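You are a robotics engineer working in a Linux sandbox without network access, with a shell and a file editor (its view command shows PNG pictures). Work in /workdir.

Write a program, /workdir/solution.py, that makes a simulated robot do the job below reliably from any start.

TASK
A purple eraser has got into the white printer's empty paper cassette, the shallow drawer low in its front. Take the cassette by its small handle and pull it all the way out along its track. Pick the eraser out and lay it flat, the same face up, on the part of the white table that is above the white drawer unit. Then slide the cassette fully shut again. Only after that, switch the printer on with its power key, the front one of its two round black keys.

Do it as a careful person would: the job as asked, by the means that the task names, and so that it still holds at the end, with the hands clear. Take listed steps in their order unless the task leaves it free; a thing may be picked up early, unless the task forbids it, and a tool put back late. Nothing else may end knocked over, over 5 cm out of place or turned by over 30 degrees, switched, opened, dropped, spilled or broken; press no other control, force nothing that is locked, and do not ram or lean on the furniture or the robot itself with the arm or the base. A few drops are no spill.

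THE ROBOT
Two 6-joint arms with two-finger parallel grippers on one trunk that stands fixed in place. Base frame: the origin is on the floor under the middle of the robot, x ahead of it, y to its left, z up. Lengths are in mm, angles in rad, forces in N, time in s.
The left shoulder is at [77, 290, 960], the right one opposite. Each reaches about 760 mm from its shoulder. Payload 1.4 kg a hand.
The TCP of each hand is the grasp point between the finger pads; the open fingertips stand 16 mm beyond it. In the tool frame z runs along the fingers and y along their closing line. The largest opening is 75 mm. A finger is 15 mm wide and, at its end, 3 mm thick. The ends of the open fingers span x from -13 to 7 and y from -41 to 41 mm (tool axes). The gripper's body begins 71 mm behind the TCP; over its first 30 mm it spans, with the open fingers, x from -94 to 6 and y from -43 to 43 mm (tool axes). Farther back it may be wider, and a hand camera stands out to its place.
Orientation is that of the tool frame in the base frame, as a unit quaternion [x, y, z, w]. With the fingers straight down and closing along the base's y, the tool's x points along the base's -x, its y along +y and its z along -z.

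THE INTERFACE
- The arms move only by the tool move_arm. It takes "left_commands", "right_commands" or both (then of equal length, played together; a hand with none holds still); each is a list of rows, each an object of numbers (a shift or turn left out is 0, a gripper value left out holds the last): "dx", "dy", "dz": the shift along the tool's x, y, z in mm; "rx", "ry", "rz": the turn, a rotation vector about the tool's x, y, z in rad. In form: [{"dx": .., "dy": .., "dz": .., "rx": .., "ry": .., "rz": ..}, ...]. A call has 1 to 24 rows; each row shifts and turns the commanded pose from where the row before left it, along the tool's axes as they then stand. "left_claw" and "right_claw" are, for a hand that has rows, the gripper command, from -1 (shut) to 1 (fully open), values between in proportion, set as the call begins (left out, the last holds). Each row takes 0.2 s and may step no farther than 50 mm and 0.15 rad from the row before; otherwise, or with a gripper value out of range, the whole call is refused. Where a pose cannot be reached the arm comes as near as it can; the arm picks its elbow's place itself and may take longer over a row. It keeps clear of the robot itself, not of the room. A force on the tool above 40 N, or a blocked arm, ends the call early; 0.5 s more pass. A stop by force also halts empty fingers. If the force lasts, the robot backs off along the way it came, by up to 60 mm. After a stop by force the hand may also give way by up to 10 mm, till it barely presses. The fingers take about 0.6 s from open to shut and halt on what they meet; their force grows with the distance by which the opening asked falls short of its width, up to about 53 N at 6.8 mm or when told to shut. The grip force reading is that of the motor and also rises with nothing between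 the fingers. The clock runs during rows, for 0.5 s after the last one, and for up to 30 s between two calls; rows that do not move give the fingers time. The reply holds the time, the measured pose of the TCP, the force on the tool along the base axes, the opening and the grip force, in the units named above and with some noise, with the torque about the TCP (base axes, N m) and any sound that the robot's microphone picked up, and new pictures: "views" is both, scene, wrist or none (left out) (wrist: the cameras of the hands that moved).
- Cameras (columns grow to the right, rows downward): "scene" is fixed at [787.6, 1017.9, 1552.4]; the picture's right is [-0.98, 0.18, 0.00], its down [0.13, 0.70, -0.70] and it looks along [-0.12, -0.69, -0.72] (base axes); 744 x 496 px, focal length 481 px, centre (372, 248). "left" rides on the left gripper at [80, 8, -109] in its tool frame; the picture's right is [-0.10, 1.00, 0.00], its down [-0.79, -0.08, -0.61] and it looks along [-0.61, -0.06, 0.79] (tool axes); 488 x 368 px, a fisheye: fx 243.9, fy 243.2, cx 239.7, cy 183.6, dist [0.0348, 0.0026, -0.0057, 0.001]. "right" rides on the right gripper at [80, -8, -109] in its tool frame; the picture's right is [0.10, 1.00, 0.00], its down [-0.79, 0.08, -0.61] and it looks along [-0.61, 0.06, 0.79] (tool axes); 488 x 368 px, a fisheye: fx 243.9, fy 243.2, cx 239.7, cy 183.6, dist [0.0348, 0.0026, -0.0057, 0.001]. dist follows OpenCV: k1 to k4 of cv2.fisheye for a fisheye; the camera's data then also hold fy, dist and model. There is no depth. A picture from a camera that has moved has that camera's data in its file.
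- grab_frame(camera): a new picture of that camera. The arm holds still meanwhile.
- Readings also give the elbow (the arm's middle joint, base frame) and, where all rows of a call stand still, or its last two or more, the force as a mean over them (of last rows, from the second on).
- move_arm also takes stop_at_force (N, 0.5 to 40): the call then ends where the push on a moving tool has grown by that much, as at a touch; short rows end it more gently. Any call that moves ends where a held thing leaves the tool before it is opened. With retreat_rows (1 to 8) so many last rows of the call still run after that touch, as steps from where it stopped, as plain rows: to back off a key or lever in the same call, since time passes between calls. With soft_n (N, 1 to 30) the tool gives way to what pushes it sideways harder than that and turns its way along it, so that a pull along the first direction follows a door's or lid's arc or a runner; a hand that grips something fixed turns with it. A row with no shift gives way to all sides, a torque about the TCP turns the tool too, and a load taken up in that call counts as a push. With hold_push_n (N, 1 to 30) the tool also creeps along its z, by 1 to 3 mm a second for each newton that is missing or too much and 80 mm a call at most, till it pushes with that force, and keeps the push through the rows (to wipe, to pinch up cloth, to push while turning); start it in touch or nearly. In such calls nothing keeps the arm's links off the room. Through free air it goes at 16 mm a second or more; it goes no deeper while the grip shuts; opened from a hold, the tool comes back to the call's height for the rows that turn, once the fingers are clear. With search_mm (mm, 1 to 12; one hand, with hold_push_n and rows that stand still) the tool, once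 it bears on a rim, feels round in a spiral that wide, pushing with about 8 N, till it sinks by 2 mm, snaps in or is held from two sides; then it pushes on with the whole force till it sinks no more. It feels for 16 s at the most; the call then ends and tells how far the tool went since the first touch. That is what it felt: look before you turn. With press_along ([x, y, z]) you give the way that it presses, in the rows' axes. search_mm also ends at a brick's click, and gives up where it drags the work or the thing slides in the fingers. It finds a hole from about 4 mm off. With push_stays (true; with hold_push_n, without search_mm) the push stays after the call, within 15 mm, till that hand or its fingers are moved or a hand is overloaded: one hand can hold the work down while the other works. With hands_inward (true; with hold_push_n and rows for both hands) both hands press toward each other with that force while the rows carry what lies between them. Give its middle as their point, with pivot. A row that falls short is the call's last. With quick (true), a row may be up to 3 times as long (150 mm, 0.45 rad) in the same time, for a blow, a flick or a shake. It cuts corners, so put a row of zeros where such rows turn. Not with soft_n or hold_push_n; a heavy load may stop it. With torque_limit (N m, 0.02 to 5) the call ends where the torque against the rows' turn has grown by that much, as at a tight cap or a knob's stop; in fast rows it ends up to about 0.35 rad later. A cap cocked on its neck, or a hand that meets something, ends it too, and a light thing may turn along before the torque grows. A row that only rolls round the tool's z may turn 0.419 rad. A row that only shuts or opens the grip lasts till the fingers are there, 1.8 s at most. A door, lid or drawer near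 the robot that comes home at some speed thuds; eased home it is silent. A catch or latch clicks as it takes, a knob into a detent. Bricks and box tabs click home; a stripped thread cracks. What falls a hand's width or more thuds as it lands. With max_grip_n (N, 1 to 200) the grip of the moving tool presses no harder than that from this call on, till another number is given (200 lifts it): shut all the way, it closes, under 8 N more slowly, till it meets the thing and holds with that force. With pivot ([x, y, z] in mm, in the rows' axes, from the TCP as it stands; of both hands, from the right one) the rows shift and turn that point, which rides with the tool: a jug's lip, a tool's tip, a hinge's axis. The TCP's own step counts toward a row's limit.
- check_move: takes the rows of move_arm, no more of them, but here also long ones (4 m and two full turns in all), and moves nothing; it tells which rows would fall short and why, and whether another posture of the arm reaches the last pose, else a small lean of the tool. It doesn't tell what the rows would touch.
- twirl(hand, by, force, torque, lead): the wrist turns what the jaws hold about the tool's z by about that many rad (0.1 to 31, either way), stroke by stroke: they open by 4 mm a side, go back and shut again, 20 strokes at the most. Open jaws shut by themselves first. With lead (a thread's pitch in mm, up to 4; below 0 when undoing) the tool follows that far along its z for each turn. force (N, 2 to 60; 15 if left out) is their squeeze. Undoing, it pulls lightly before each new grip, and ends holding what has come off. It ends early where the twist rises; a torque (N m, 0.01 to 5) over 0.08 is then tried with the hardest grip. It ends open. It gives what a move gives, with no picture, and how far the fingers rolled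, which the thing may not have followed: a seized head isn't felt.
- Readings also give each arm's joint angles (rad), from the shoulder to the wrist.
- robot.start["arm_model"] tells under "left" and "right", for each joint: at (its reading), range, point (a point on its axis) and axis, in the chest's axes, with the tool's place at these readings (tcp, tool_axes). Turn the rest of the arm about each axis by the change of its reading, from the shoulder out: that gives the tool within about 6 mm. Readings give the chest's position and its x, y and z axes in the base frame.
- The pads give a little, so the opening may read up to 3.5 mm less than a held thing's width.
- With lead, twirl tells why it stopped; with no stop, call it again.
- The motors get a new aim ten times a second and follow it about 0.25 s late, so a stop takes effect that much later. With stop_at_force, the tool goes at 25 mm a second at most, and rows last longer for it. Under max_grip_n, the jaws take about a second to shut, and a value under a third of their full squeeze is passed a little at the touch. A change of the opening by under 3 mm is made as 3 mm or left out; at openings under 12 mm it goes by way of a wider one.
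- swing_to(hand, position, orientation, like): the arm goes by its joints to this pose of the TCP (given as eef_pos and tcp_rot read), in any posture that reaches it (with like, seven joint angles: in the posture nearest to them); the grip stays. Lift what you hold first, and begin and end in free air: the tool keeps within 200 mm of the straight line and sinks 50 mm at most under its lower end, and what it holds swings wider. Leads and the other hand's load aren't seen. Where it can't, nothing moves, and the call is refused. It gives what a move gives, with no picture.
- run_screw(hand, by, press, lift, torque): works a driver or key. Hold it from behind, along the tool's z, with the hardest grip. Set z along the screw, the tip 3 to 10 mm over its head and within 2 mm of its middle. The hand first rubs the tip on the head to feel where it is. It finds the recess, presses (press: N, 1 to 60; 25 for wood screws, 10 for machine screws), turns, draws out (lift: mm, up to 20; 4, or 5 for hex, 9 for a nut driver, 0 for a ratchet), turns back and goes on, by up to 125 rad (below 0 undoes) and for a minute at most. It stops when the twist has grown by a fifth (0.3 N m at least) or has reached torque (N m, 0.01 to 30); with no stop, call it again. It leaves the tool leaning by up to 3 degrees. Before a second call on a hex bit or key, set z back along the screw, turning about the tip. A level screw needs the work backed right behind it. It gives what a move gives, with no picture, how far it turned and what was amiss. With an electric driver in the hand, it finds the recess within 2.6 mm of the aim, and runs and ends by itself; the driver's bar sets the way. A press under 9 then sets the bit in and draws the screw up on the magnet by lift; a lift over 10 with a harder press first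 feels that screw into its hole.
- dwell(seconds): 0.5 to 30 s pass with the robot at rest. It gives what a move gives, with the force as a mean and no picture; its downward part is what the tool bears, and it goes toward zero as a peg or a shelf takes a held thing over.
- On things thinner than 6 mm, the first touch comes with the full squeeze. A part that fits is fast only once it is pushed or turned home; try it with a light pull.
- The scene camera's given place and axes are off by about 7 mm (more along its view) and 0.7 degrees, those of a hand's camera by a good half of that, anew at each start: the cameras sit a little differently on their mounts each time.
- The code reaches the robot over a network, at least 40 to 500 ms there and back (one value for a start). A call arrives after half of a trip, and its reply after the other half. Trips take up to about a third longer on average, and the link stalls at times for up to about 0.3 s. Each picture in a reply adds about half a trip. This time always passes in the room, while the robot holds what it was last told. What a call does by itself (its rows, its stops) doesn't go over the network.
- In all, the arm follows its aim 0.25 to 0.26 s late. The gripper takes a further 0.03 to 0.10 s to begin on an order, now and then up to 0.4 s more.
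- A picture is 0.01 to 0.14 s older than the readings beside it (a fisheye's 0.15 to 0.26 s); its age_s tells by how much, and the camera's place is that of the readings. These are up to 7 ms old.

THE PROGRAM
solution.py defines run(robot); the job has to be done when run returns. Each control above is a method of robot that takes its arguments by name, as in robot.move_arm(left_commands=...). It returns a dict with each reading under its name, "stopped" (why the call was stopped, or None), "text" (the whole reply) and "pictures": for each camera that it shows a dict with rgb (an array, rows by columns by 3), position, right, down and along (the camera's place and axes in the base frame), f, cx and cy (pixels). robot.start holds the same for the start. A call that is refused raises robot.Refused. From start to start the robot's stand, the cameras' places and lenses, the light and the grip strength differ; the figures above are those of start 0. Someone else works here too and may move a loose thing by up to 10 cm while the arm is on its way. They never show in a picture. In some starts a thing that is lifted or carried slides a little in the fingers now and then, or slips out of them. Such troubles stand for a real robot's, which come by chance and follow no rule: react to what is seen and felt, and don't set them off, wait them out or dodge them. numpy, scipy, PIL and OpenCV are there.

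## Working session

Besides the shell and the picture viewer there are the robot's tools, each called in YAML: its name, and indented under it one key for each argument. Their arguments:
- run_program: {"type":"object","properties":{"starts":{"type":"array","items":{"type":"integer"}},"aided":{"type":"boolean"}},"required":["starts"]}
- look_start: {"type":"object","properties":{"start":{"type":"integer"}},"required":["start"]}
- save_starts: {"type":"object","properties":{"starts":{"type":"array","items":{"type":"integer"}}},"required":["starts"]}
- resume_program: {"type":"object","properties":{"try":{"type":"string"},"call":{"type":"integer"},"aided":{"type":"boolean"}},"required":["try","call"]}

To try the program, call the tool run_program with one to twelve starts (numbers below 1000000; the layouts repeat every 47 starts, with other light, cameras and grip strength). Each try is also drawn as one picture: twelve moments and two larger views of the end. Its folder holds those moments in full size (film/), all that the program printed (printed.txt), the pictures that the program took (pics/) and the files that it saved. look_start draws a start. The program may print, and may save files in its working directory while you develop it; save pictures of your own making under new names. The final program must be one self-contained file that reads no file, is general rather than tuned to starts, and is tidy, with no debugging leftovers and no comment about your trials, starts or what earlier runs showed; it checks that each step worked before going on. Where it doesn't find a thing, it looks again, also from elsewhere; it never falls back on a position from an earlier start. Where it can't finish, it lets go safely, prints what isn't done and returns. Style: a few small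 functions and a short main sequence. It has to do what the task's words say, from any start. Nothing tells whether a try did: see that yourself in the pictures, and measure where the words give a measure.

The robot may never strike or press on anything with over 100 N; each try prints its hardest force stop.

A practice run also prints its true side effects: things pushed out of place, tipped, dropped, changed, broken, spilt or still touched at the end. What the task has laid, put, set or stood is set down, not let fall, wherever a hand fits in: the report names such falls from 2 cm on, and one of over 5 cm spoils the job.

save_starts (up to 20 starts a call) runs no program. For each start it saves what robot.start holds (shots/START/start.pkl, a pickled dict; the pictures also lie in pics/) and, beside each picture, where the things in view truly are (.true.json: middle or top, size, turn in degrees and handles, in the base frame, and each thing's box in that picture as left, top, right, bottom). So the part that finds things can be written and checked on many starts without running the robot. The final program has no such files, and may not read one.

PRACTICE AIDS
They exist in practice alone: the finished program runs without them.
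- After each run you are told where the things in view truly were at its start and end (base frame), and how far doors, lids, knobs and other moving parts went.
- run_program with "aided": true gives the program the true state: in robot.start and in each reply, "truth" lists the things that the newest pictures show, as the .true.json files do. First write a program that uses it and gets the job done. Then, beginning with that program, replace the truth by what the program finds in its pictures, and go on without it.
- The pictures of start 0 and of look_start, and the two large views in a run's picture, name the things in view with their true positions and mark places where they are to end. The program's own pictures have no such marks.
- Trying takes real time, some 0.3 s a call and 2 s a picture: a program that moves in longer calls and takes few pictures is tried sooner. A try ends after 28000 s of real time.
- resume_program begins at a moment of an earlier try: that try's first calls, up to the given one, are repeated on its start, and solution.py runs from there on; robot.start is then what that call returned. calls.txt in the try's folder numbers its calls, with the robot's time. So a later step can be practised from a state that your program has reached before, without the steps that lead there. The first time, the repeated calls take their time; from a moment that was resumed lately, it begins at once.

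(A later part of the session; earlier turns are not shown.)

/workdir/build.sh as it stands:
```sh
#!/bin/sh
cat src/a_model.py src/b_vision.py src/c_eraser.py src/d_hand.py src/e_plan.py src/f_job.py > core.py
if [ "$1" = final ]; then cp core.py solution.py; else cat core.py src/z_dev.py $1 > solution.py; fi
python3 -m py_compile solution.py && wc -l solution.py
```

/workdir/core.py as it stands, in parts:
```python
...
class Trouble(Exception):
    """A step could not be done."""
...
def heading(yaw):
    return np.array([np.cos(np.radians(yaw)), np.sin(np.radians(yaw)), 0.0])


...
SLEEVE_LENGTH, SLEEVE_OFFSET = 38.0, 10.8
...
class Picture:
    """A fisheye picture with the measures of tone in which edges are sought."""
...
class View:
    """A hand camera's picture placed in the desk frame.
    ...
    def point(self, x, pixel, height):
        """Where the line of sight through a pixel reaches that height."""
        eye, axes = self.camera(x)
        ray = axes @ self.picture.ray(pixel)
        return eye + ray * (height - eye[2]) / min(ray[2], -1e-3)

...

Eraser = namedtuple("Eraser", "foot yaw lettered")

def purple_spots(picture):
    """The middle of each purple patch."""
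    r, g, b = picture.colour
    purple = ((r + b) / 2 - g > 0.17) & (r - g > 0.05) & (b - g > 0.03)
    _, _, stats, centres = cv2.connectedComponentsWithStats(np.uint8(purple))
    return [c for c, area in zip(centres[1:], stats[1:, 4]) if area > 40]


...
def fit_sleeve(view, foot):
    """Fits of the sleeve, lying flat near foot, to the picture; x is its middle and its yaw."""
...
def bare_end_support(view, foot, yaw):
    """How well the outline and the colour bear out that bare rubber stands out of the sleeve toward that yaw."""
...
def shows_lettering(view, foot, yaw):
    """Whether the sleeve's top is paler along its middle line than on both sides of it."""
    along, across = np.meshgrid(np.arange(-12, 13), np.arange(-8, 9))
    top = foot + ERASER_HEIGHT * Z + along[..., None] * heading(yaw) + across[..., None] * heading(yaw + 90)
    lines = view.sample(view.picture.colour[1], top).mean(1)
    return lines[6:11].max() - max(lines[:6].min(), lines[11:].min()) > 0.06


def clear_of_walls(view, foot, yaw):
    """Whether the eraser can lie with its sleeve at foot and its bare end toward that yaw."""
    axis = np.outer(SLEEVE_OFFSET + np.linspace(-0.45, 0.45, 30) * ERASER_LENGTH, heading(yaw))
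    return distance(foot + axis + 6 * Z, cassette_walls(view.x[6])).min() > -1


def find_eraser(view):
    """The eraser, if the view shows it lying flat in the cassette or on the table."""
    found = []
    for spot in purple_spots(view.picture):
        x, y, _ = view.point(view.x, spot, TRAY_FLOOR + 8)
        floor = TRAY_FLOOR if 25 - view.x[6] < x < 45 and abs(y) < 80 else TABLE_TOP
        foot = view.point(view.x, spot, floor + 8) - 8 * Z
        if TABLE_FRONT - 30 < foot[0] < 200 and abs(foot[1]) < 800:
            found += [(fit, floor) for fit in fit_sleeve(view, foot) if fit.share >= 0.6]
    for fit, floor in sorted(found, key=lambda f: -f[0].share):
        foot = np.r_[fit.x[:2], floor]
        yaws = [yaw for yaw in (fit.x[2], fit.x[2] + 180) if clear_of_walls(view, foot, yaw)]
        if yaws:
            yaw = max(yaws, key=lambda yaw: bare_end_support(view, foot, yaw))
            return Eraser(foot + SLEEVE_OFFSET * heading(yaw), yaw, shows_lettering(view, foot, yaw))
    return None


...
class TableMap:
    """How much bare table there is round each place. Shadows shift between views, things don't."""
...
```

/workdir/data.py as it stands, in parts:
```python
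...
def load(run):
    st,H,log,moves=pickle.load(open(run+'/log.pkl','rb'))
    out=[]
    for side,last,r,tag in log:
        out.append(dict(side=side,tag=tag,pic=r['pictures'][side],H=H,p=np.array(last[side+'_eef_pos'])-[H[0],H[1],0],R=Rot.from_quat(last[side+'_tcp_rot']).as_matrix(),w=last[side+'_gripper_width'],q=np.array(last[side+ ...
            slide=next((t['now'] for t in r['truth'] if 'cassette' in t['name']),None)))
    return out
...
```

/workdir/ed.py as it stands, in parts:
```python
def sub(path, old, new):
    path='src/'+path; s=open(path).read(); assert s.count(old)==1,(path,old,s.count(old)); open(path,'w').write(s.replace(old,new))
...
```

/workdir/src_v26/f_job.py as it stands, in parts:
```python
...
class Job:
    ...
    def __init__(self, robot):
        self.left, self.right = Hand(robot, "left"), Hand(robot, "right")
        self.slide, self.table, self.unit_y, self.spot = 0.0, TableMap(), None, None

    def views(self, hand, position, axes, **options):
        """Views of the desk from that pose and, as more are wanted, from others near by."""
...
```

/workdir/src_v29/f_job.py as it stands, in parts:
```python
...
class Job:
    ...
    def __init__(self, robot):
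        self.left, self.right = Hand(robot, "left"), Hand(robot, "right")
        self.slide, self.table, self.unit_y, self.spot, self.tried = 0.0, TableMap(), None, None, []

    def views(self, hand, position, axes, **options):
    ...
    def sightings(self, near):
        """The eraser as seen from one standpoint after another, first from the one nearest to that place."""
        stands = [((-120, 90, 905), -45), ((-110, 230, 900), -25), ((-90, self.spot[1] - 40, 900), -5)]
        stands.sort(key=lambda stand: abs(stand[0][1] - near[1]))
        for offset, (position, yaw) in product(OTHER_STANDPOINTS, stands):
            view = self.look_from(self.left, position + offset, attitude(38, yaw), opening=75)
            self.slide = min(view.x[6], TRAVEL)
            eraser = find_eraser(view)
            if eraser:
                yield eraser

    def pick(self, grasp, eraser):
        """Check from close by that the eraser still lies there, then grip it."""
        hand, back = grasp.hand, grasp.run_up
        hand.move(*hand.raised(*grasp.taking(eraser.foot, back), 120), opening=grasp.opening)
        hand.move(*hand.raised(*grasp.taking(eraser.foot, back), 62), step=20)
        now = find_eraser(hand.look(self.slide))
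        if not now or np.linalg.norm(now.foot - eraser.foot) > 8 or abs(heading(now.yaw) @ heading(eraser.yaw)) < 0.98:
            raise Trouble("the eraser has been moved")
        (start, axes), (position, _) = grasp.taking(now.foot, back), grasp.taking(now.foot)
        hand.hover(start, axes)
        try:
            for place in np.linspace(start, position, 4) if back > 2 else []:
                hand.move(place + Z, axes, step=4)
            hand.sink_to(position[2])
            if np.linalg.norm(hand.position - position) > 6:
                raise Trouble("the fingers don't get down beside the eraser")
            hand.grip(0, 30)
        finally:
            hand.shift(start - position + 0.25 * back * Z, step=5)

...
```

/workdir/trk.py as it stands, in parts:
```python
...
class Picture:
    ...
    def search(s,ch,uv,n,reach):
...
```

```bash
cd /workdir && cat x_resume.py; sed -n 68,95p runs/037_start984317/calls.txt; cat runs/037_start984317/pics/089_left.json; echo; python sm.py runs/038_start984317 | head -40; cat src/b_vision.py | sed -n 100,204p
```

```text
_tm = Job.try_moving
_N = [0]
def _limited(self, e):
    _N[0] += 1
    if _N[0] > LIMIT: raise Trouble("enough")
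    return _tm(self, e)
Job.try_moving = _limited
LIMIT = 2
def _resumed(robot):
    r = robot.move_arm(left_commands=[{"dx": 0.0}], right_commands=[{"dx": 0.0}], views="wrist")
    robot.start.update({k: v for k, v in r.items() if k != "arm_model"})
    job = Job(robot)
    job.slide = TRAVEL
    job.find_printer(); job.find_unit(); job.find_spot()
    try:
        job.move_eraser()
    except Trouble:
        job.withdraw()
_run = _resumed
68 92.8 s move_arm
69 95.6 s move_arm
70 97.6 s move_arm
71 98.6 s move_arm
72 100.2 s move_arm
73 101.0 s move_arm
74 103.0 s move_arm
75 104.4 s move_arm
76 105.2 s move_arm
77 107.2 s move_arm
78 108.2 s move_arm
79 109.2 s move_arm
80 110.0 s move_arm
81 112.0 s move_arm
82 113.6 s move_arm
83 114.4 s move_arm
84 116.5 s move_arm
85 117.4 s move_arm
86 118.4 s move_arm
87 119.2 s move_arm
88 121.1 s move_arm
89 122.7 s move_arm
90 123.5 s move_arm
91 125.7 s move_arm
92 126.7 s move_arm
93 128.1 s move_arm
94 128.9 s move_arm
95 130.8 s move_arm
{"position": [410.9, 46.7, 957.1], "right": [0.7465, 0.6617, 0.0709], "down": [0.0889, -0.2047, 0.9748], "along": [0.6595, -0.7213, -0.2116], "f": 243.9, "cx": 239.7, "cy": 183.6, "fy": 243.2, "dist": [0.0348, 0.0026, -0.0057, 0.001], "model": "fisheye", "age_s": 0.201}
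038_start984317 M0.99/0.96 | looks 17 fail 0 minsc 36 | [-58 0.] 270 left [ 54 -70 20 0 0 0 0.] to [ 10 554.] 1s | click:run_cas | K right [ 53 106 832.] 54 | -0.21 | click:sink_to | -0.403 | carry z 813 789 791 791 788 794 796
    def moved(x):
        return mount[0] + mount[1] @ x[:3], mount[1] @ turn(x[3:])

    def seen(x, edges):
        eye, axes = moved(x)
        return (edges["at"] - eye) @ axes, edges["along"] @ axes

    given, spread = np.zeros(6), np.array([4, 4, 8, 0.005, 0.005, 0.005])
    fit = best(fit_edges(picture, lambda x: edges, seen, x, given, spread) for x in scattered(given, 1.5 * spread, 60))
    return fit._replace(x=moved(fit.x))


class View:
    """A hand camera's picture placed in the desk frame.

    x holds the shift and the turn from the hand's read pose to its true one, and the cassette's slide.
    """

    SPREAD = np.array([10, 10, 10, 0.045, 0.045, 0.045, 3])

    def __init__(self, picture, read_pose, mount, opening, x):
        self.picture, self.read_pose, self.mount, self.x = picture, read_pose, mount, x
        self.located = False
        finger = np.array([(8, 0, 16), (8, 3, 16), (-10, 0, 14), (8, 7, -15), (8, 30, -56),
                           (-70, 0, -56), (8, 0, -56)]) + Y * opening / 2
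        body = np.array(list(product((-50, 8), (-48, 0, 48), (-56, -125))))
        for part in (finger, finger * [1, -1, 1], body):
            hull = cv2.convexHull(np.int32(picture.project((part - mount[0]) @ mount[1])))
            cv2.fillConvexPoly(picture.covered, hull, 1)
            cv2.polylines(picture.covered, [hull], True, 1, 8)

    def camera(self, x):
        tool = turn(x[3:6]) @ self.read_pose[1]
        return self.read_pose[0] + x[:3] + tool @ self.mount[0], tool @ self.mount[1]

    def pixels(self, x, points):
        eye, axes = self.camera(x)
        return self.picture.project((points - eye) @ axes)

    def point(self, x, pixel, height):
        """Where the line of sight through a pixel reaches that height."""
        eye, axes = self.camera(x)
        ray = axes @ self.picture.ray(pixel)
        return eye + ray * (height - eye[2]) / min(ray[2], -1e-3)

    def sample(self, image, points):
        """An image's values at a grid of points."""
        u, v = np.float32(self.pixels(self.x, points)).transpose(2, 0, 1)
        return cv2.remap(image, u, v, cv2.INTER_LINEAR)

    def brightness(self, points):
        return np.log(self.sample(self.picture.grey, points) + 12)

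    def seen(self, x, edges):
        eye, axes = self.camera(x)
        return (edges["at"] - np.outer(edges["slides"] * x[6], X) - eye) @ axes, edges["along"] @ axes

    def in_sight(self, x, edges, solids, margin=2):
        eye, points = self.camera(x)[0], edges["at"] - np.outer(edges["slides"] * x[6], X)
        facing = ((eye - points) * edges["facing"]).sum(1) >= 0
        return facing & ~hidden(eye, points, solids, margin) & self.picture.shows(self.pixels(x, points))

    def visible(self, x, edges=DESK_EDGES):
        edges = edges[edges["shown"] != (OVER_TABLE if x[6] > 20 - TABLE_FRONT else OVER_FLOOR)]
        return edges[self.in_sight(x, edges, [TABLE, *PRINTER, cassette_block(x[6])])]

    def support(self, x, edges):
        edges = self.visible(x, edges)
        return self.picture.support(*self.seen(x, edges), edges["tone"])

    def key_guesses(self):
        """Values of x that put the two keys on a pair of small dark spots."""
        grey = self.picture.grey
        dark = grey < 0.6 * cv2.morphologyEx(grey, cv2.MORPH_CLOSE, np.ones((33, 33)))
        _, _, stats, centres = cv2.connectedComponentsWithStats(np.uint8(dark & (self.picture.covered == 0)))
        spots = [c for c, (_, _, w, h, area) in zip(centres, stats) if 12 < area < 1500 and area > 0.45 * w * h]
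        guesses = []
        for x, spot in product(scattered(self.x, 1.3 * self.SPREAD, 200) if len(spots) > 1 else [], spots):
            x = x + np.r_[POWER_KEY - self.point(x, spot, POWER_KEY[2]), np.zeros(4)]
            size = np.linalg.norm(self.pixels(x, PRINT_KEY) - spot)
            miss = np.linalg.norm(spots - self.pixels(x, PRINT_KEY), axis=1).min()
            if miss < 0.25 * size:
                guesses.append((self.support(x, DESK_EDGES).mean(), x))
        return [x for _, x in sorted(guesses, key=lambda guess: -guess[0])[:80]]

    def fit(self, start, expected):
        return fit_edges(self.picture, self.visible, self.seen, start, expected, self.SPREAD)

    def locate(self):
        """Fit the desk near where it is expected, else farther off and by the printer's keys; adopt a good fit."""
        fit = best(self.fit(x, self.x) for x in scattered(self.x, self.SPREAD, 30))
        if fit.share < 0.66:
            fit = best([fit, *(self.fit(x, self.x) for x in scattered(self.x, 2 * self.SPREAD, 150)),
                        *(self.fit(x, np.r_[x[:2], self.x[2:]]) for x in self.key_guesses())])
        cassette = DESK_EDGES[DESK_EDGES["slides"] > 0]
        other = max((np.r_[fit.x[:6], slide] for slide in np.arange(0, TRAVEL + 1)),
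                    key=lambda x: (self.support(x, cassette) - 0.25).sum())
        if abs(other[6] - fit.x[6]) > 2:
            rival = best(self.fit(x, other) for x in scattered(other, self.SPREAD, 10))
            fit = rival if rival.score > self.fit(fit.x, fit.x).score + 8 else fit
        likely = fit.share > 0.62 or np.linalg.norm(fit.x[:3] - self.x[:3]) < 10
        self.located = fit.share > 0.52 and fit.score > (20 if likely else 35)
        if self.located:
            self.x = fit.x
        return fit
```

```bash
cd /workdir && ./build.sh x_resume.py
```

```text
1186 solution.py
```

resume_program:
  try: "037_start984317"
  call: 80

```text
start 984317: the program ran to its end; ended at 160 s after 35 calls; force stops 0; side effects: none; picture: runs/039_start984317/film.png
truly, at the start (base frame, mm): printer paper cassette middle [700.0, -133.0, 770.0], slid to 0.0 (shut 0.0, open 125.0); white table top [700.0, 380.0, 757.0], turned -90.0 degrees; printer power key middle [674.0, -25.0, 817.0], slid to -0.0 (shut 0.0, open 2.0); hole punch lever middle [660.0, 162.0, 815.0], turned to -0.0 degrees (shut 0.0, open 16.0)
truly, at the end (base frame, mm): printer paper cassette middle [575.0, -133.0, 770.0], slid to 125.0 (shut 0.0, open 125.0); eraser middle [568.0, -14.0, 763.0], turned -46.0 degrees; white table top [700.0, 380.0, 757.0], turned -90.0 degrees; printer power key middle [674.0, -25.0, 817.0], slid to -0.0 (shut 0.0, open 2.0); roll end cap middle [532.0, -552.0, 908.0], turned -90.0 degrees; roll end cap middle [534.0, -604.0, 909.0], turned -90.0 degrees; hole punch lever middle [660.0, 162.0, 815.0], turned to -0.0 degrees (shut 0.0, open 16.0); printer lid middle [733.0, -270.0, 842.0], turned to -0.0 degrees (shut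 0.0, open 85.0); hole punch middle [670.0, 160.0, 776.0], turned -100.0 degrees; roll end cap middle [531.0, -686.0, 917.0], turned -90.0 degrees; glitter gold vinyl roll middle [696.0, -552.0, 908.0], turned -90.0 degrees
truly, parts that move: printer paper cassette slides from 0 (shut) to 125 (open) mm: 0 at the start, 0 to 125 on the way, 125 at the end; printer power key slides from 0 (shut) to 2 (open) mm: -0 at the start, -0 to -0 on the way, -0 at the end; hole punch lever turns from 0 (shut) to 16 (open) degrees: -0 at the start, -0 to -0 on the way, -0 at the end; printer print key slides from 0 (shut) to 2 (open) mm: -0 at the start, -0 to -0 on the way, -0 at the end; stapler arm turns from 0 (shut) to 9 (open) degrees: -0 at the start, -0 to -0 on the way, -0 at the end; printer lid turns from 0 (shut) to 85 (open) degrees: -0 at the start, -0 to -0 on the way, -0 at the end; top white drawer unit drawer slides from 0 (shut) to 265 (open) mm: 0 at the start, 0 to 0 on the way, 0 at the end; swatch book cover turns from 0 (shut) to 180 (open) degrees: -0 at the start, -0 to -0 on the way, -0 at the end
trouble: the eraser has been moved
trouble: the eraser has been moved
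trouble: enough
```

```bash
cd /workdir && grep -E "LOOK|ERASER|PLAN|TROUBLE" runs/039_start984317/dev.txt | cut -c1-220 | tail -18; python - <<'E'
import pickle,numpy as np,cv2
import core as c
np.set_printoptions(precision=2,suppress=True,linewidth=200)
L=pickle.load(open('runs/039_start984317/looks.pkl','rb'))
for k in (-4,-3):
    l=L[k]
    v=c.View(c.Picture(l['pic']),l['read'],l['mount'],l['w'],l['x'])
    print(l['who'])
    for spot in c.purple_spots(v.picture):
        foot=v.point(v.x,spot,c.TABLE_TOP+8)-8*c.Z
        if not (c.TABLE_FRONT - 30 < foot[0] < 200): continue
        fits=sorted(c.fit_sleeve(v,foot),key=lambda f:-f.share)
        print(spot,foot,[(round(f.share,2),f.x.round()) for f in fits[:3]])
        f=fits[0]; ft=np.r_[f.x[:2],c.TABLE_TOP]
        print([(round(y),c.clear_of_walls(v,ft,y),round(float(c.bare_end_support(v,ft,y)),2)) for y in (f.x[2],f.x[2]+180)])
    cv2.imwrite(f'pics/tmp_{-k}.png',cv2.resize(l['pic']['rgb'][::-1,::-1,::-1],None,fx=1.5,fy=1.5))
cv2.imwrite('pics/tmp.png',np.hstack([cv2.imread('pics/tmp_4.png'),cv2.imread('pics/tmp_3.png')]))
E
```

```text
   LOOK 2 True 112.0 0.74 x [-617.4  134.7    2.8] [-0.9 -0.2 -0.6] 124.7 moved [-0.6 -1.5  0. ] [ 0.   0.1 -0.6]
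   LOOK 3 True 118.0 0.75 x [-617.6  136.4    2.2] [-0.9 -0.2 -0.5] 124.7 moved [-0.3  1.7 -0.6] [0.1 0.  0.1]
   LOOK 4 True 114.0 0.78 x [-616.7  136.2    0.8] [-0.9 -0.1 -0.5] 125.0 moved [ 0.9 -0.2 -1.4] [-0.   0.1  0. ]
   LOOK 5 True 156.0 0.74 x [-616.   137.7   -1.2] [-0.4  0.3 -0.7] 125.2 moved [ 0.8  1.5 -1.9] [ 0.5  0.4 -0.2]
   ERASER Eraser(foot=array([-61.3, 135.9, 757. ]), yaw=np.float64(134.68535177644418), lettered=np.True_)
   PLAN [-61. 136.] 135 left [ 39. -45.   0.   0.   0.   0.   0.] to [ 10. 554.] 0s
   LOOK 6 True 115.0 0.67 x [-617.6  136.5   -1. ] [-0.3  0.1 -0.8] 125.7 moved [-1.6 -1.2  0.2] [ 0.  -0.3 -0.2]
   ERASER Eraser(foot=array([-47. , 119.9, 757. ]), yaw=np.float64(313.92658318073364), lettered=np.True_)
   TROUBLE the eraser has been moved
   LOOK 7 True 159.0 0.75 x [-616.9  137.3   -1.9] [-0.3  0.4 -0.7] 125.5 moved [ 0.7  0.8 -1. ] [0.1 0.3 0.1]
   ERASER Eraser(foot=array([-61.7, 136. , 757. ]), yaw=np.float64(134.12831559825034), lettered=np.True_)
   PLAN [-62. 136.] 134 left [ 39. -46.   0.   0.   0.   0.   0.] to [ 10. 554.] 0s
   LOOK 8 True 127.0 0.69 x [-617.6  136.3   -0.9] [-0.3  0.2 -0.8] 125.6 moved [-0.7 -1.   1. ] [-0.  -0.2 -0.1]
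   ERASER Eraser(foot=array([-46.9, 119.6, 757. ]), yaw=np.float64(313.84761943494846), lettered=np.True_)
   TROUBLE the eraser has been moved
   LOOK 9 True 158.0 0.75 x [-616.8  137.4   -1.9] [-0.3  0.4 -0.7] 125.4 moved [ 0.8  1.  -1. ] [0.  0.2 0.1]
   ERASER Eraser(foot=array([-61.7, 135.8, 757. ]), yaw=np.float64(134.22108187623923), lettered=np.True_)
   TROUBLE enough
pick<try_moving
[233.11  78.53] [-52.16 125.37 757.  ] [(np.float64(0.95), array([-54., 128., 134.])), (np.float64(0.94), array([-54., 128., 134.])), (np.float64(0.94), array([-54., 128., 134.]))]
[(134, np.True_, 0.88), (314, np.True_, 2.02)]
look_from<sightings
[318.05  31.48] [-53.45 126.73 757.  ] [(np.float64(0.77), array([-54., 128., 134.])), (np.float64(0.76), array([-54., 128., 135.])), (np.float64(0.75), array([-54., 128., 134.]))]
[(134, np.True_, 1.31), (314, np.True_, 0.91)]
```

View /workdir/pics/tmp.png

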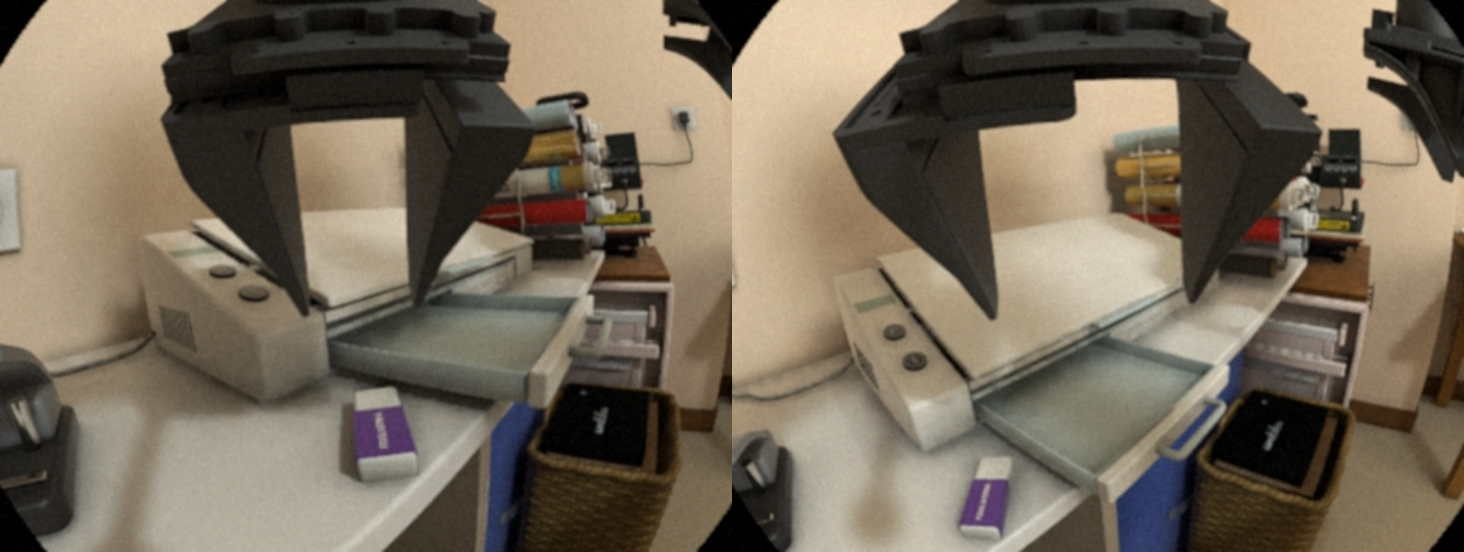

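```bash
cd /workdir && python - <<'E'
from ed import sub
sub('f_job.py','''        self.slide, self.table, self.unit_y, self.spot, self.tried = 0.0, TableMap(), None, None, []
''','''        self.slide, self.table, self.unit_y, self.spot = 0.0, TableMap(), None, None
        self.tried, self.seen_close = [], None
''')
sub('f_job.py','''        """The eraser as seen from one standpoint after another, first from the one nearest to that place."""
''','''        """The eraser as just seen from close by, then from one standpoint after another, the nearest first."""
        eraser, self.seen_close = self.seen_close, None
        if eraser:
            yield eraser
''')
sub('f_job.py','''            raise Trouble("the eraser has been moved")
''','''            self.seen_close = now
            raise Trouble("the eraser is not where it was seen")
''')
E
./build.sh x_resume.py; sed -n '/def sightings/,/def swing_out/p' src/f_job.py
```

```text
1191 solution.py
    def sightings(self, near):
        """The eraser as just seen from close by, then from one standpoint after another, the nearest first."""
        eraser, self.seen_close = self.seen_close, None
        if eraser:
            yield eraser
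        stands = [((-120, 90, 905), -45), ((-110, 230, 900), -25), ((-90, self.spot[1] - 40, 900), -5)]
        stands.sort(key=lambda stand: abs(stand[0][1] - near[1]))
        for offset, (position, yaw) in product(OTHER_STANDPOINTS, stands):
            view = self.look_from(self.left, position + offset, attitude(38, yaw), opening=75)
            self.slide = min(view.x[6], TRAVEL)
            eraser = find_eraser(view)
            if eraser:
                yield eraser

    def pick(self, grasp, eraser):
        """Check from close by that the eraser still lies there, then grip it."""
        hand, back = grasp.hand, grasp.run_up
        hand.move(*hand.raised(*grasp.taking(eraser.foot, back), 120), opening=grasp.opening)
        hand.move(*hand.raised(*grasp.taking(eraser.foot, back), 62), step=20)
        now = find_eraser(hand.look(self.slide))
        if not now or np.linalg.norm(now.foot - eraser.foot) > 8 or abs(heading(now.yaw) @ heading(eraser.yaw)) < 0.98:
            self.seen_close = now
            raise Trouble("the eraser is not where it was seen")
        (start, axes), (position, _) = grasp.taking(now.foot, back), grasp.taking(now.foot)
        hand.hover(start, axes)
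        try:
            for place in np.linspace(start, position, 4) if back > 2 else []:
                hand.move(place + Z, axes, step=4)
            hand.sink_to(position[2])
            if np.linalg.norm(hand.position - position) > 6:
                raise Trouble("the fingers don't get down beside the eraser")
            hand.grip(0, 30)
        finally:
            hand.shift(start - position + 0.25 * back * Z, step=5)

    def swing_out(self, eraser):
```

resume_program:
  try: "037_start984317"
  call: 80

```text
start 984317: the program ran to its end; ended at 198 s after 68 calls; force stops 0; side effects: none; picture: runs/040_start984317/film.png
truly, at the start (base frame, mm): printer paper cassette middle [700.0, -133.0, 770.0], slid to 0.0 (shut 0.0, open 125.0); white table top [700.0, 380.0, 757.0], turned -90.0 degrees; printer power key middle [674.0, -25.0, 817.0], slid to -0.0 (shut 0.0, open 2.0); hole punch lever middle [660.0, 162.0, 815.0], turned to -0.0 degrees (shut 0.0, open 16.0)
truly, at the end (base frame, mm): printer paper cassette middle [575.0, -133.0, 770.0], slid to 125.0 (shut 0.0, open 125.0); eraser middle [627.0, 417.0, 763.0], turned 1.0 degrees; white table top [700.0, 380.0, 757.0], turned -90.0 degrees; printer power key middle [674.0, -25.0, 817.0], slid to -0.0 (shut 0.0, open 2.0); stapler arm middle [750.0, 348.0, 798.0], turned to -0.0 degrees (shut 0.0, open 9.0); stapler middle [750.0, 350.0, 773.0], turned -82.0 degrees; hole punch lever middle [660.0, 162.0, 815.0], turned to -0.0 degrees (shut 0.0, open 16.0); hole punch middle [670.0, 160.0, 776.0], turned -100.0 degrees; transfer paper stack middle [730.0, 595.0, 785.0], turned -90.0 degrees; box of coloured card middle [730.0, 595.0, 769.0], turned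 -90.0 degrees; roll end cap middle [532.0, -552.0, 908.0], turned -90.0 degrees; sticky notes middle [855.0, 340.0, 762.0], turned -85.0 degrees; roll end cap middle [534.0, -604.0, 909.0], turned -90.0 degrees; top white drawer unit drawer middle [651.0, 300.0, 557.0], slid to 0.0 (shut 0.0, open 265.0); printer lid middle [733.0, -270.0, 842.0], turned to -0.0 degrees (shut 0.0, open 85.0); transfer printer plug middle [908.0, 160.0, 920.0], turned -90.0 degrees
truly, parts that move: printer paper cassette slides from 0 (shut) to 125 (open) mm: 0 at the start, 0 to 125 on the way, 125 at the end; printer power key slides from 0 (shut) to 2 (open) mm: -0 at the start, -0 to -0 on the way, -0 at the end; hole punch lever turns from 0 (shut) to 16 (open) degrees: -0 at the start, -0 to -0 on the way, -0 at the end; printer print key slides from 0 (shut) to 2 (open) mm: -0 at the start, -0 to -0 on the way, -0 at the end; printer lid turns from 0 (shut) to 85 (open) degrees: -0 at the start, -0 to -0 on the way, -0 at the end; stapler arm turns from 0 (shut) to 9 (open) degrees: -0 at the start, -0 to -0 on the way, -0 at the end; top white drawer unit drawer slides from 0 (shut) to 265 (open) mm: 0 at the start, 0 to 0 on the way, 0 at the end; middle white drawer unit drawer slides from 0 (shut) to 265 (open) mm: 0 at the start, 0 to 0 on the way, 0 at the end
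trouble: the eraser is not where it was seen
```

```bash
cd /workdir && python - <<'E'
import glob,re
for f in sorted(glob.glob('runs/0[2-4]*/dev.txt')):
    L=[l.rstrip() for l in open(f) if re.search('ERASER|TROUBLE|PLAN',l)]
    def s(l):
        m=re.search(r'\[\s*([-\d.]+)\s*,\s*([-\d.]+)\s*,\s*([-\d.]+)\s*\].*?yaw=(?:np.float64\()?([-\d.]+)',l)
        return '(%.0f,%.0f,y%.0f)'%(float(m[1]),float(m[2]),float(m[4])%360) if m else 'None'
    for i,l in enumerate(L):
        if 'has been moved' in l or 'not where' in l:
            bef=[s(x) for x in L[:i] if 'ERASER' in x][-2:]; aft=[s(x) for x in L[i:] if 'ERASER' in x][:2]
            print(f.split('/')[1],'far',bef[0],'close',bef[1],'| then',*aft)
E
```

```text
020_start167 far (-50,570,y268) close (-49,593,y88) | then (-49,571,y267) (-49,572,y268)
031_start300 far (-22,-44,y270) close None | then (-22,-44,y271) None
031_start300 far (-22,-44,y271) close None | then (-22,-44,y270) (-24,-47,y313)
031_start301 far (-21,45,y271) close (-22,65,y91) | then (-21,45,y271) (-22,43,y270)
039_start984317 far (-61,136,y135) close (-47,120,y314) | then (-62,136,y134) (-47,120,y314)
039_start984317 far (-62,136,y134) close (-47,120,y314) | then (-62,136,y134)
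040_start984317 far (-62,136,y135) close (-47,120,y314) | then (-47,120,y314) (12,553,y1)
```

```bash
cd /workdir && cat > t_margin.py <<'E'
import os
os.environ['OMP_NUM_THREADS']='1'
import pickle,numpy as np,glob,sys
import core as c
from multiprocessing import Pool
def one(f):
    out=[]
    try: L=pickle.load(open(f,'rb'))
    except Exception: return f,out
    for k,l in enumerate(L):
        who=l.get('who','')
        if not('sightings' in who or who.startswith('pick')): continue
        v=c.View(c.Picture(l['pic']),l['read'],l['mount'],l['w'],l['x'])
        e=c.find_eraser(v)
        if not e: continue
        s=e.foot-c.SLEEVE_OFFSET*c.heading(e.yaw)
        m=c.bare_end_support(v,s,e.yaw)-c.bare_end_support(v,s,e.yaw+180)
        out.append((k,'close' if who.startswith('pick') else 'far',s,e.yaw%360,float(m),bool(c.clear_of_walls(v,s,e.yaw+180))))
    return f,out
if __name__=='__main__':
    fs=sorted(f for f in glob.glob('runs/0[1-4]*/looks.pkl') if int(f[5:8])>=18)
    print(len(fs))
    with Pool(2) as p: R=p.map(one,fs,1)
    pickle.dump(R,open('margins.pkl','wb'))
    for kind in ('far','close'):
        m=np.array([o[4] for _,O in R for o in O if o[1]==kind and o[5]]); print(kind,len(m),np.percentile(m,[0,1,2,5,10,25,50,75]).round(2))
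    for f,O in R:
        for a,b in zip(O,O[1:]):
            if b[0]==a[0]+1 and np.linalg.norm(a[2]-b[2])<6 and np.cos(np.radians(a[3]-b[3]))<-0.9:
                print(f[5:-10],*['%s#%d (%.0f,%.0f) y%.0f m%.2f'%(o[1],o[0],o[2][0],o[2][1],o[3],o[4]) for o in (a,b)])
E
timeout 570 python t_margin.py
```

```text
55
far 159 [0.01 0.07 0.18 0.25 0.4  0.78 1.21 1.51]
close 73 [0.03 0.14 0.19 0.31 0.44 0.73 1.1  1.52]
039_start984317 far#5 (-54,128) y135 m0.35 close#6 (-54,128) y314 m1.15
039_start984317 close#6 (-54,128) y314 m1.15 far#7 (-54,128) y134 m0.41
039_start984317 far#7 (-54,128) y134 m0.41 close#8 (-54,127) y314 m1.10
039_start984317 close#8 (-54,127) y314 m1.10 far#9 (-54,128) y134 m0.44
040_start984317 far#5 (-54,128) y135 m0.21 close#6 (-54,128) y314 m1.25
```

```bash
cd /workdir && ls runs/020_start167 runs/031_start301; python - <<'E'
import pickle,numpy as np
R=pickle.load(open('margins.pkl','rb'))
for f,O in R:
    if '020_start167' in f or '031_start301' in f:
        print(f); [print('  %s#%d (%.0f,%.0f) y%.0f m%.2f'%(o[1],o[0],o[2][0],o[2][1],o[3],o[4]),o[5]) for o in O]
print([f[5:-10] for f,O in R if O])
n=0
for f,O in R:
    for a,b in zip(O,O[1:]):
        if b[0]==a[0]+1 and b[1]=='close': n+=1
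print(n,'far/close pairs')
E
```

```text
runs/020_start167:
calls.txt
dev.txt
film
film.png
looks.pkl
pics
printed.txt
solution.py

runs/031_start301:
calls.txt
dev.txt
film
film.png
looks.pkl
pics
printed.txt
solution.py
runs/020_start167/looks.pkl
  close#9 (-58,11) y270 m1.16 True
  close#11 (-50,581) y88 m0.22 True
  close#13 (-50,583) y269 m0.40 True
runs/031_start301/looks.pkl
  far#8 (-58,11) y270 m1.31 True
  far#10 (-48,56) y269 m1.27 False
  far#12 (-21,56) y271 m1.86 False
  close#13 (-22,54) y271 m-0.06 False
  far#14 (-21,56) y271 m1.54 False
  close#15 (-22,54) y270 m0.08 False
  far#16 (4,552) y359 m1.00 True
['020_start152', '020_start159', '020_start166', '020_start167', '021_start144', '021_start159', '021_start172', '021_start176', '024_start268872', '024_start41017', '025_start268872', '025_start3003', '025_start41017', '028_start12871', '030_start12871', '031_start300', '031_start301', '031_start302', '031_start303', '031_start304', '031_start305', '031_start306', '031_start307', '031_start308', '031_start309', '031_start310', '031_start311', '032_start324', '032_start325', '032_start326', '032_start327', '032_start328', '032_start329', '032_start330', '032_start331', '032_start332', '032_start333', '032_start334', '032_start335', '033_start332', '034_start332', '035_start332', '038_start984317', '039_start984317', '040_start984317']
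65 far/close pairs
```

```bash
cd /workdir && python - <<'E'
from ed import sub
sub('c_eraser.py','''Eraser = namedtuple("Eraser", "foot yaw lettered")''','''Eraser = namedtuple("Eraser", "foot yaw lettered certainty")''')
sub('c_eraser.py','''    """The eraser, if the view shows it lying flat in the cassette or on the table."""
''','''    """The eraser, if the view shows it lying flat in the cassette or on the table.

    Its certainty tells by how much the picture favours the bare end being where it is taken to be.
    """
''')
sub('c_eraser.py','''        if yaws:
            yaw = max(yaws, key=lambda yaw: bare_end_support(view, foot, yaw))
            return Eraser(foot + SLEEVE_OFFSET * heading(yaw), yaw, shows_lettering(view, foot, yaw))
''','''        if yaws:
            supports = [bare_end_support(view, foot, yaw) for yaw in yaws]
            yaw, certainty = yaws[np.argmax(supports)], np.ptp(supports) if len(yaws) > 1 else np.inf
            return Eraser(foot + SLEEVE_OFFSET * heading(yaw), yaw, shows_lettering(view, foot, yaw), certainty)
''')
sub('f_job.py','''            self.seen_close = now
''','''            self.seen_close = now if now and now.certainty > eraser.certainty else None
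''')
sub('f_job.py','''"""The eraser as just seen from close by, then from one standpoint after another, the nearest first."""''','''"""The eraser as just seen better from close by, then from one standpoint after another, nearest first."""''')
E
grep -n "Eraser(" x_*.py src/*.py; ./build.sh x_resume.py; awk 'length>120' core.py
```

```text
src/c_eraser.py:80:            return Eraser(foot + SLEEVE_OFFSET * heading(yaw), yaw, shows_lettering(view, foot, yaw), certainty)
1195 solution.py
```

resume_program:
  try: "037_start984317"
  call: 80

```text
start 984317: the program ran to its end; ended at 206 s after 78 calls; force stops 0; side effects: none; picture: runs/041_start984317/film.png
truly, at the start (base frame, mm): printer paper cassette middle [700.0, -133.0, 770.0], slid to 0.0 (shut 0.0, open 125.0); white table top [700.0, 380.0, 757.0], turned -90.0 degrees; printer power key middle [674.0, -25.0, 817.0], slid to -0.0 (shut 0.0, open 2.0); hole punch lever middle [660.0, 162.0, 815.0], turned to -0.0 degrees (shut 0.0, open 16.0)
truly, at the end (base frame, mm): printer paper cassette middle [575.0, -133.0, 770.0], slid to 125.0 (shut 0.0, open 125.0); eraser middle [626.0, 417.0, 763.0], turned 0.0 degrees; white table top [700.0, 380.0, 757.0], turned -90.0 degrees; printer power key middle [674.0, -25.0, 817.0], slid to -0.0 (shut 0.0, open 2.0); stapler arm middle [750.0, 348.0, 798.0], turned to -0.0 degrees (shut 0.0, open 9.0); stapler middle [750.0, 350.0, 773.0], turned -82.0 degrees; hole punch lever middle [660.0, 162.0, 815.0], turned to -0.0 degrees (shut 0.0, open 16.0); hole punch middle [670.0, 160.0, 776.0], turned -100.0 degrees; transfer paper stack middle [730.0, 595.0, 785.0], turned -90.0 degrees; box of coloured card middle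 [730.0, 595.0, 769.0], turned -90.0 degrees; roll end cap middle [532.0, -552.0, 908.0], turned -90.0 degrees; sticky notes middle [855.0, 340.0, 762.0], turned -85.0 degrees; roll end cap middle [534.0, -604.0, 909.0], turned -90.0 degrees; top white drawer unit drawer middle [651.0, 300.0, 557.0], slid to 0.0 (shut 0.0, open 265.0); printer lid middle [733.0, -270.0, 842.0], turned to -0.0 degrees (shut 0.0, open 85.0); transfer printer plug middle [908.0, 160.0, 920.0], turned -90.0 degrees
truly, parts that move: printer paper cassette slides from 0 (shut) to 125 (open) mm: 0 at the start, 0 to 125 on the way, 125 at the end; printer power key slides from 0 (shut) to 2 (open) mm: -0 at the start, -0 to -0 on the way, -0 at the end; hole punch lever turns from 0 (shut) to 16 (open) degrees: -0 at the start, -0 to -0 on the way, -0 at the end; printer print key slides from 0 (shut) to 2 (open) mm: -0 at the start, -0 to -0 on the way, -0 at the end; printer lid turns from 0 (shut) to 85 (open) degrees: -0 at the start, -0 to -0 on the way, -0 at the end; stapler arm turns from 0 (shut) to 9 (open) degrees: -0 at the start, -0 to -0 on the way, -0 at the end; top white drawer unit drawer slides from 0 (shut) to 265 (open) mm: 0 at the start, 0 to 0 on the way, 0 at the end; middle white drawer unit drawer slides from 0 (shut) to 265 (open) mm: 0 at the start, 0 to 0 on the way, 0 at the end
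trouble: the eraser is not where it was seen
```

```bash
cd /workdir && grep -E "ERASER|PLAN|TROUBLE" runs/041_start984317/dev.txt | cut -c1-170; cat > solution.py <<'E'
def run(robot):
    s = robot.start
    print({k: s.get(k) for k in ("t", "stopped", "heard", "left_eef_pos", "left_gripper_width", "left_grip_force")})
E
sed -n 60,77p runs/037_start984317/calls.txt | tr '\n' ';'
```

```text
   ERASER Eraser(foot=array([-61.6, 135.9, 757. ]), yaw=np.float64(135.09793499154395), lettered=np.True_, certainty=np.float64(0.12550916000194268))
   PLAN [-62. 136.] 135 left [ 39. -45.   0.   0.   0.   0.   0.] to [ 10. 553.] 0s
   ERASER Eraser(foot=array([-46.8, 119.5, 757. ]), yaw=np.float64(314.2064788643153), lettered=np.True_, certainty=np.float64(1.1195278942911777))
   TROUBLE the eraser is not where it was seen
   PLAN [-47. 120.] 314 left [ 39. -46.   0.   0.   0.   0.   0.] to [ 10. 553.] 0s
   ERASER Eraser(foot=array([-46.8, 119.7, 757. ]), yaw=np.float64(314.04961522743974), lettered=np.True_, certainty=np.float64(1.290884655965582))
   ERASER Eraser(foot=array([ 11. , 552.8, 757. ]), yaw=np.float64(1.1549031287632865), lettered=np.True_, certainty=np.float64(0.38106992715332777))
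60 83.8 s move_arm;61 84.6 s move_arm;62 85.4 s move_arm;63 86.2 s move_arm;64 88.8 s move_arm;65 89.6 s move_arm;66 90.8 s move_arm;67 92.0 s move_arm;68 92.8 s move_arm;69 95.6 s move_arm;70 97.6 s move_arm;71 98.6 s move_arm;72 100.2 s move_arm;73 101.0 s move_arm;74 103.0 s move_arm;75 104.4 s move_arm;76 105.2 s move_arm;77 107.2 s move_arm;
```

resume_program:
  try: "037_start984317"
  call: 73

```text
start 984317: the program ran to its end; ended at 101 s after 0 calls; force stops 0; side effects: none; picture: runs/042_start984317/film.png
truly, at the start (base frame, mm): printer paper cassette middle [700.0, -133.0, 770.0], slid to 0.0 (shut 0.0, open 125.0); white table top [700.0, 380.0, 757.0], turned -90.0 degrees; printer power key middle [674.0, -25.0, 817.0], slid to -0.0 (shut 0.0, open 2.0); hole punch lever middle [660.0, 162.0, 815.0], turned to -0.0 degrees (shut 0.0, open 16.0)
truly, at the end (base frame, mm): printer paper cassette middle [575.0, -133.0, 770.0], slid to 125.0 (shut 0.0, open 125.0); eraser middle [568.0, -14.0, 763.0], turned -46.0 degrees; white table top [700.0, 380.0, 757.0], turned -90.0 degrees; printer power key middle [674.0, -25.0, 817.0], slid to -0.0 (shut 0.0, open 2.0); printer print key middle [714.0, -25.0, 831.0], slid to -0.0 (shut 0.0, open 2.0); hole punch lever middle [660.0, 162.0, 815.0], turned to -0.0 degrees (shut 0.0, open 16.0); hole punch middle [670.0, 160.0, 776.0], turned -100.0 degrees; roll end cap middle [532.0, -552.0, 908.0], turned -90.0 degrees; printer lid middle [733.0, -270.0, 842.0], turned to -0.0 degrees (shut 0.0, open 85.0); transfer printer middle [745.0, -244.0, 813.0], turned -90.0 degrees; roll end cap middle [534.0, -604.0, 909.0], turned -90.0 degrees; transfer printer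 cord middle [869.0, 116.0, 790.0]; roll end cap middle [531.0, -686.0, 917.0], turned -90.0 degrees; glitter gold vinyl roll middle [696.0, -552.0, 908.0], turned -90.0 degrees; transfer printer plug middle [908.0, 160.0, 920.0], turned -90.0 degrees
truly, parts that move: printer paper cassette slides from 0 (shut) to 125 (open) mm: 0 at the start, 0 to 125 on the way, 125 at the end; printer power key slides from 0 (shut) to 2 (open) mm: -0 at the start, -0 to -0 on the way, -0 at the end; hole punch lever turns from 0 (shut) to 16 (open) degrees: -0 at the start, -0 to -0 on the way, -0 at the end; printer print key slides from 0 (shut) to 2 (open) mm: -0 at the start, -0 to -0 on the way, -0 at the end; stapler arm turns from 0 (shut) to 9 (open) degrees: -0 at the start, -0 to -0 on the way, -0 at the end; printer lid turns from 0 (shut) to 85 (open) degrees: -0 at the start, -0 to -0 on the way, -0 at the end; top white drawer unit drawer slides from 0 (shut) to 265 (open) mm: 0 at the start, 0 to 0 on the way, 0 at the end; swatch book cover turns from 0 (shut) to 180 (open) degrees: -0 at the start, -0 to -0 on the way, -0 at the end
{'t': 101.0, 'stopped': None, 'heard': None, 'left_eef_pos': [500.7, -50.0, 923.8], 'left_gripper_width': 74.8, 'left_grip_force': 0.0}
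```

resume_program:
  try: "037_start984317"
  call: 64

```text
start 984317: the program ran to its end; ended at 89 s after 0 calls; force stops 0; side effects: eraser is still touched; printer cassette is still touched; picture: runs/043_start984317/film.png
truly, at the start (base frame, mm): printer paper cassette middle [700.0, -133.0, 770.0], slid to 0.0 (shut 0.0, open 125.0); white table top [700.0, 380.0, 757.0], turned -90.0 degrees; printer power key middle [674.0, -25.0, 817.0], slid to -0.0 (shut 0.0, open 2.0); hole punch lever middle [660.0, 162.0, 815.0], turned to -0.0 degrees (shut 0.0, open 16.0)
truly, at the end (base frame, mm): printer paper cassette middle [575.0, -133.0, 770.0], slid to 125.0 (shut 0.0, open 125.0); eraser middle [559.0, -136.0, 775.0], turned -68.0 degrees; white table top [700.0, 380.0, 757.0], turned -90.0 degrees; printer power key middle [674.0, -25.0, 817.0], slid to -0.0 (shut 0.0, open 2.0); printer print key middle [714.0, -25.0, 831.0], slid to -0.0 (shut 0.0, open 2.0); printer lid middle [733.0, -270.0, 842.0], turned to -0.0 degrees (shut 0.0, open 85.0); transfer printer middle [745.0, -244.0, 813.0], turned -90.0 degrees; hole punch lever middle [660.0, 162.0, 815.0], turned to -0.0 degrees (shut 0.0, open 16.0); hole punch middle [670.0, 160.0, 776.0], turned -100.0 degrees; roll end cap middle [532.0, -552.0, 908.0], turned -90.0 degrees; roll end cap middle [534.0, -604.0, 909.0], turned -90.0 degrees; transfer printer cord middle [869.0, 116.0, 790.0]; roll end cap middle [531.0, -686.0, 917.0], turned -90.0 degrees; glitter gold vinyl roll middle [696.0, -552.0, 908.0], turned -90.0 degrees
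truly, parts that move: printer paper cassette slides from 0 (shut) to 125 (open) mm: 0 at the start, 0 to 125 on the way, 125 at the end; printer power key slides from 0 (shut) to 2 (open) mm: -0 at the start, -0 to -0 on the way, -0 at the end; hole punch lever turns from 0 (shut) to 16 (open) degrees: -0 at the start, -0 to -0 on the way, -0 at the end; printer print key slides from 0 (shut) to 2 (open) mm: -0 at the start, -0 to -0 on the way, -0 at the end; stapler arm turns from 0 (shut) to 9 (open) degrees: -0 at the start, -0 to -0 on the way, -0 at the end; printer lid turns from 0 (shut) to 85 (open) degrees: -0 at the start, -0 to -0 on the way, -0 at the end; top white drawer unit drawer slides from 0 (shut) to 265 (open) mm: 0 at the start, 0 to 0 on the way, 0 at the end; swatch book cover turns from 0 (shut) to 180 (open) degrees: -0 at the start, -0 to -0 on the way, -0 at the end
{'t': 88.8, 'stopped': None, 'heard': None, 'left_eef_pos': [556.3, -129.1, 787.2], 'left_gripper_width': 21.2, 'left_grip_force': 27.2}
```

resume_program:
  try: "037_start984317"
  call: 69

```text
start 984317: the program ran to its end; ended at 95 s after 0 calls; force stops 0; side effects: eraser is still touched; picture: runs/044_start984317/film.png
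truly, at the start (base frame, mm): printer paper cassette middle [700.0, -133.0, 770.0], slid to 0.0 (shut 0.0, open 125.0); white table top [700.0, 380.0, 757.0], turned -90.0 degrees; printer power key middle [674.0, -25.0, 817.0], slid to -0.0 (shut 0.0, open 2.0); hole punch lever middle [660.0, 162.0, 815.0], turned to -0.0 degrees (shut 0.0, open 16.0)
truly, at the end (base frame, mm): printer paper cassette middle [575.0, -133.0, 770.0], slid to 125.0 (shut 0.0, open 125.0); eraser middle [569.0, -8.0, 804.0], turned -35.0 degrees; white table top [700.0, 380.0, 757.0], turned -90.0 degrees; printer power key middle [674.0, -25.0, 817.0], slid to -0.0 (shut 0.0, open 2.0); printer print key middle [714.0, -25.0, 831.0], slid to -0.0 (shut 0.0, open 2.0); hole punch lever middle [660.0, 162.0, 815.0], turned to -0.0 degrees (shut 0.0, open 16.0); hole punch middle [670.0, 160.0, 776.0], turned -100.0 degrees; printer lid middle [733.0, -270.0, 842.0], turned to -0.0 degrees (shut 0.0, open 85.0); roll end cap middle [532.0, -552.0, 908.0], turned -90.0 degrees; transfer printer cord middle [869.0, 116.0, 790.0]; transfer printer middle [745.0, -244.0, 813.0], turned -90.0 degrees; roll end cap middle [534.0, -604.0, 909.0], turned -90.0 degrees; stapler middle [750.0, 350.0, 773.0], turned -82.0 degrees; transfer printer plug middle [908.0, 160.0, 920.0], turned -90.0 degrees; stapler arm middle [750.0, 348.0, 798.0], turned to -0.0 degrees (shut 0.0, open 9.0); top white drawer unit drawer middle [651.0, 300.0, 557.0], slid to 0.0 (shut 0.0, open 265.0)
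truly, parts that move: printer paper cassette slides from 0 (shut) to 125 (open) mm: 0 at the start, 0 to 125 on the way, 125 at the end; printer power key slides from 0 (shut) to 2 (open) mm: -0 at the start, -0 to -0 on the way, -0 at the end; hole punch lever turns from 0 (shut) to 16 (open) degrees: -0 at the start, -0 to -0 on the way, -0 at the end; printer print key slides from 0 (shut) to 2 (open) mm: -0 at the start, -0 to -0 on the way, -0 at the end; printer lid turns from 0 (shut) to 85 (open) degrees: -0 at the start, -0 to -0 on the way, -0 at the end; stapler arm turns from 0 (shut) to 9 (open) degrees: -0 at the start, -0 to -0 on the way, -0 at the end; top white drawer unit drawer slides from 0 (shut) to 265 (open) mm: 0 at the start, 0 to 0 on the way, 0 at the end
{'t': 95.1, 'stopped': None, 'heard': None, 'left_eef_pos': [562.0, -3.9, 815.4], 'left_gripper_width': 21.3, 'left_grip_force': 28.0}
```

resume_program:
  try: "037_start984317"
  call: 70

```text
start 984317: the program ran to its end; ended at 97 s after 0 calls; force stops 0; side effects: eraser is still touched; eraser doesn't lie flat; picture: runs/045_start984317/film.png
truly, at the start (base frame, mm): printer paper cassette middle [700.0, -133.0, 770.0], slid to 0.0 (shut 0.0, open 125.0); white table top [700.0, 380.0, 757.0], turned -90.0 degrees; printer power key middle [674.0, -25.0, 817.0], slid to -0.0 (shut 0.0, open 2.0); hole punch lever middle [660.0, 162.0, 815.0], turned to -0.0 degrees (shut 0.0, open 16.0)
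truly, at the end (base frame, mm): printer paper cassette middle [575.0, -133.0, 770.0], slid to 125.0 (shut 0.0, open 125.0); eraser middle [580.0, -12.0, 866.0], turned -35.0 degrees; white table top [700.0, 380.0, 757.0], turned -90.0 degrees; printer power key middle [674.0, -25.0, 817.0], slid to -0.0 (shut 0.0, open 2.0); printer print key middle [714.0, -25.0, 831.0], slid to -0.0 (shut 0.0, open 2.0); hole punch lever middle [660.0, 162.0, 815.0], turned to -0.0 degrees (shut 0.0, open 16.0); hole punch middle [670.0, 160.0, 776.0], turned -100.0 degrees; printer lid middle [733.0, -270.0, 842.0], turned to -0.0 degrees (shut 0.0, open 85.0); roll end cap middle [532.0, -552.0, 908.0], turned -90.0 degrees; transfer printer cord middle [869.0, 116.0, 790.0]; transfer printer middle [745.0, -244.0, 813.0], turned -90.0 degrees; transfer printer plug middle [908.0, 160.0, 920.0], turned -90.0 degrees; roll end cap middle [534.0, -604.0, 909.0], turned -90.0 degrees; stapler middle [750.0, 350.0, 773.0], turned -82.0 degrees; stapler arm middle [750.0, 348.0, 798.0], turned to -0.0 degrees (shut 0.0, open 9.0); roll end cap middle [531.0, -686.0, 917.0], turned -90.0 degrees
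truly, parts that move: printer paper cassette slides from 0 (shut) to 125 (open) mm: 0 at the start, 0 to 125 on the way, 125 at the end; printer power key slides from 0 (shut) to 2 (open) mm: -0 at the start, -0 to -0 on the way, -0 at the end; hole punch lever turns from 0 (shut) to 16 (open) degrees: -0 at the start, -0 to -0 on the way, -0 at the end; printer print key slides from 0 (shut) to 2 (open) mm: -0 at the start, -0 to -0 on the way, -0 at the end; printer lid turns from 0 (shut) to 85 (open) degrees: -0 at the start, -0 to -0 on the way, -0 at the end; stapler arm turns from 0 (shut) to 9 (open) degrees: -0 at the start, -0 to -0 on the way, -0 at the end; top white drawer unit drawer slides from 0 (shut) to 265 (open) mm: 0 at the start, 0 to 0 on the way, 0 at the end
{'t': 97.1, 'stopped': None, 'heard': None, 'left_eef_pos': [572.3, -7.3, 876.8], 'left_gripper_width': 21.3, 'left_grip_force': 27.9}
```

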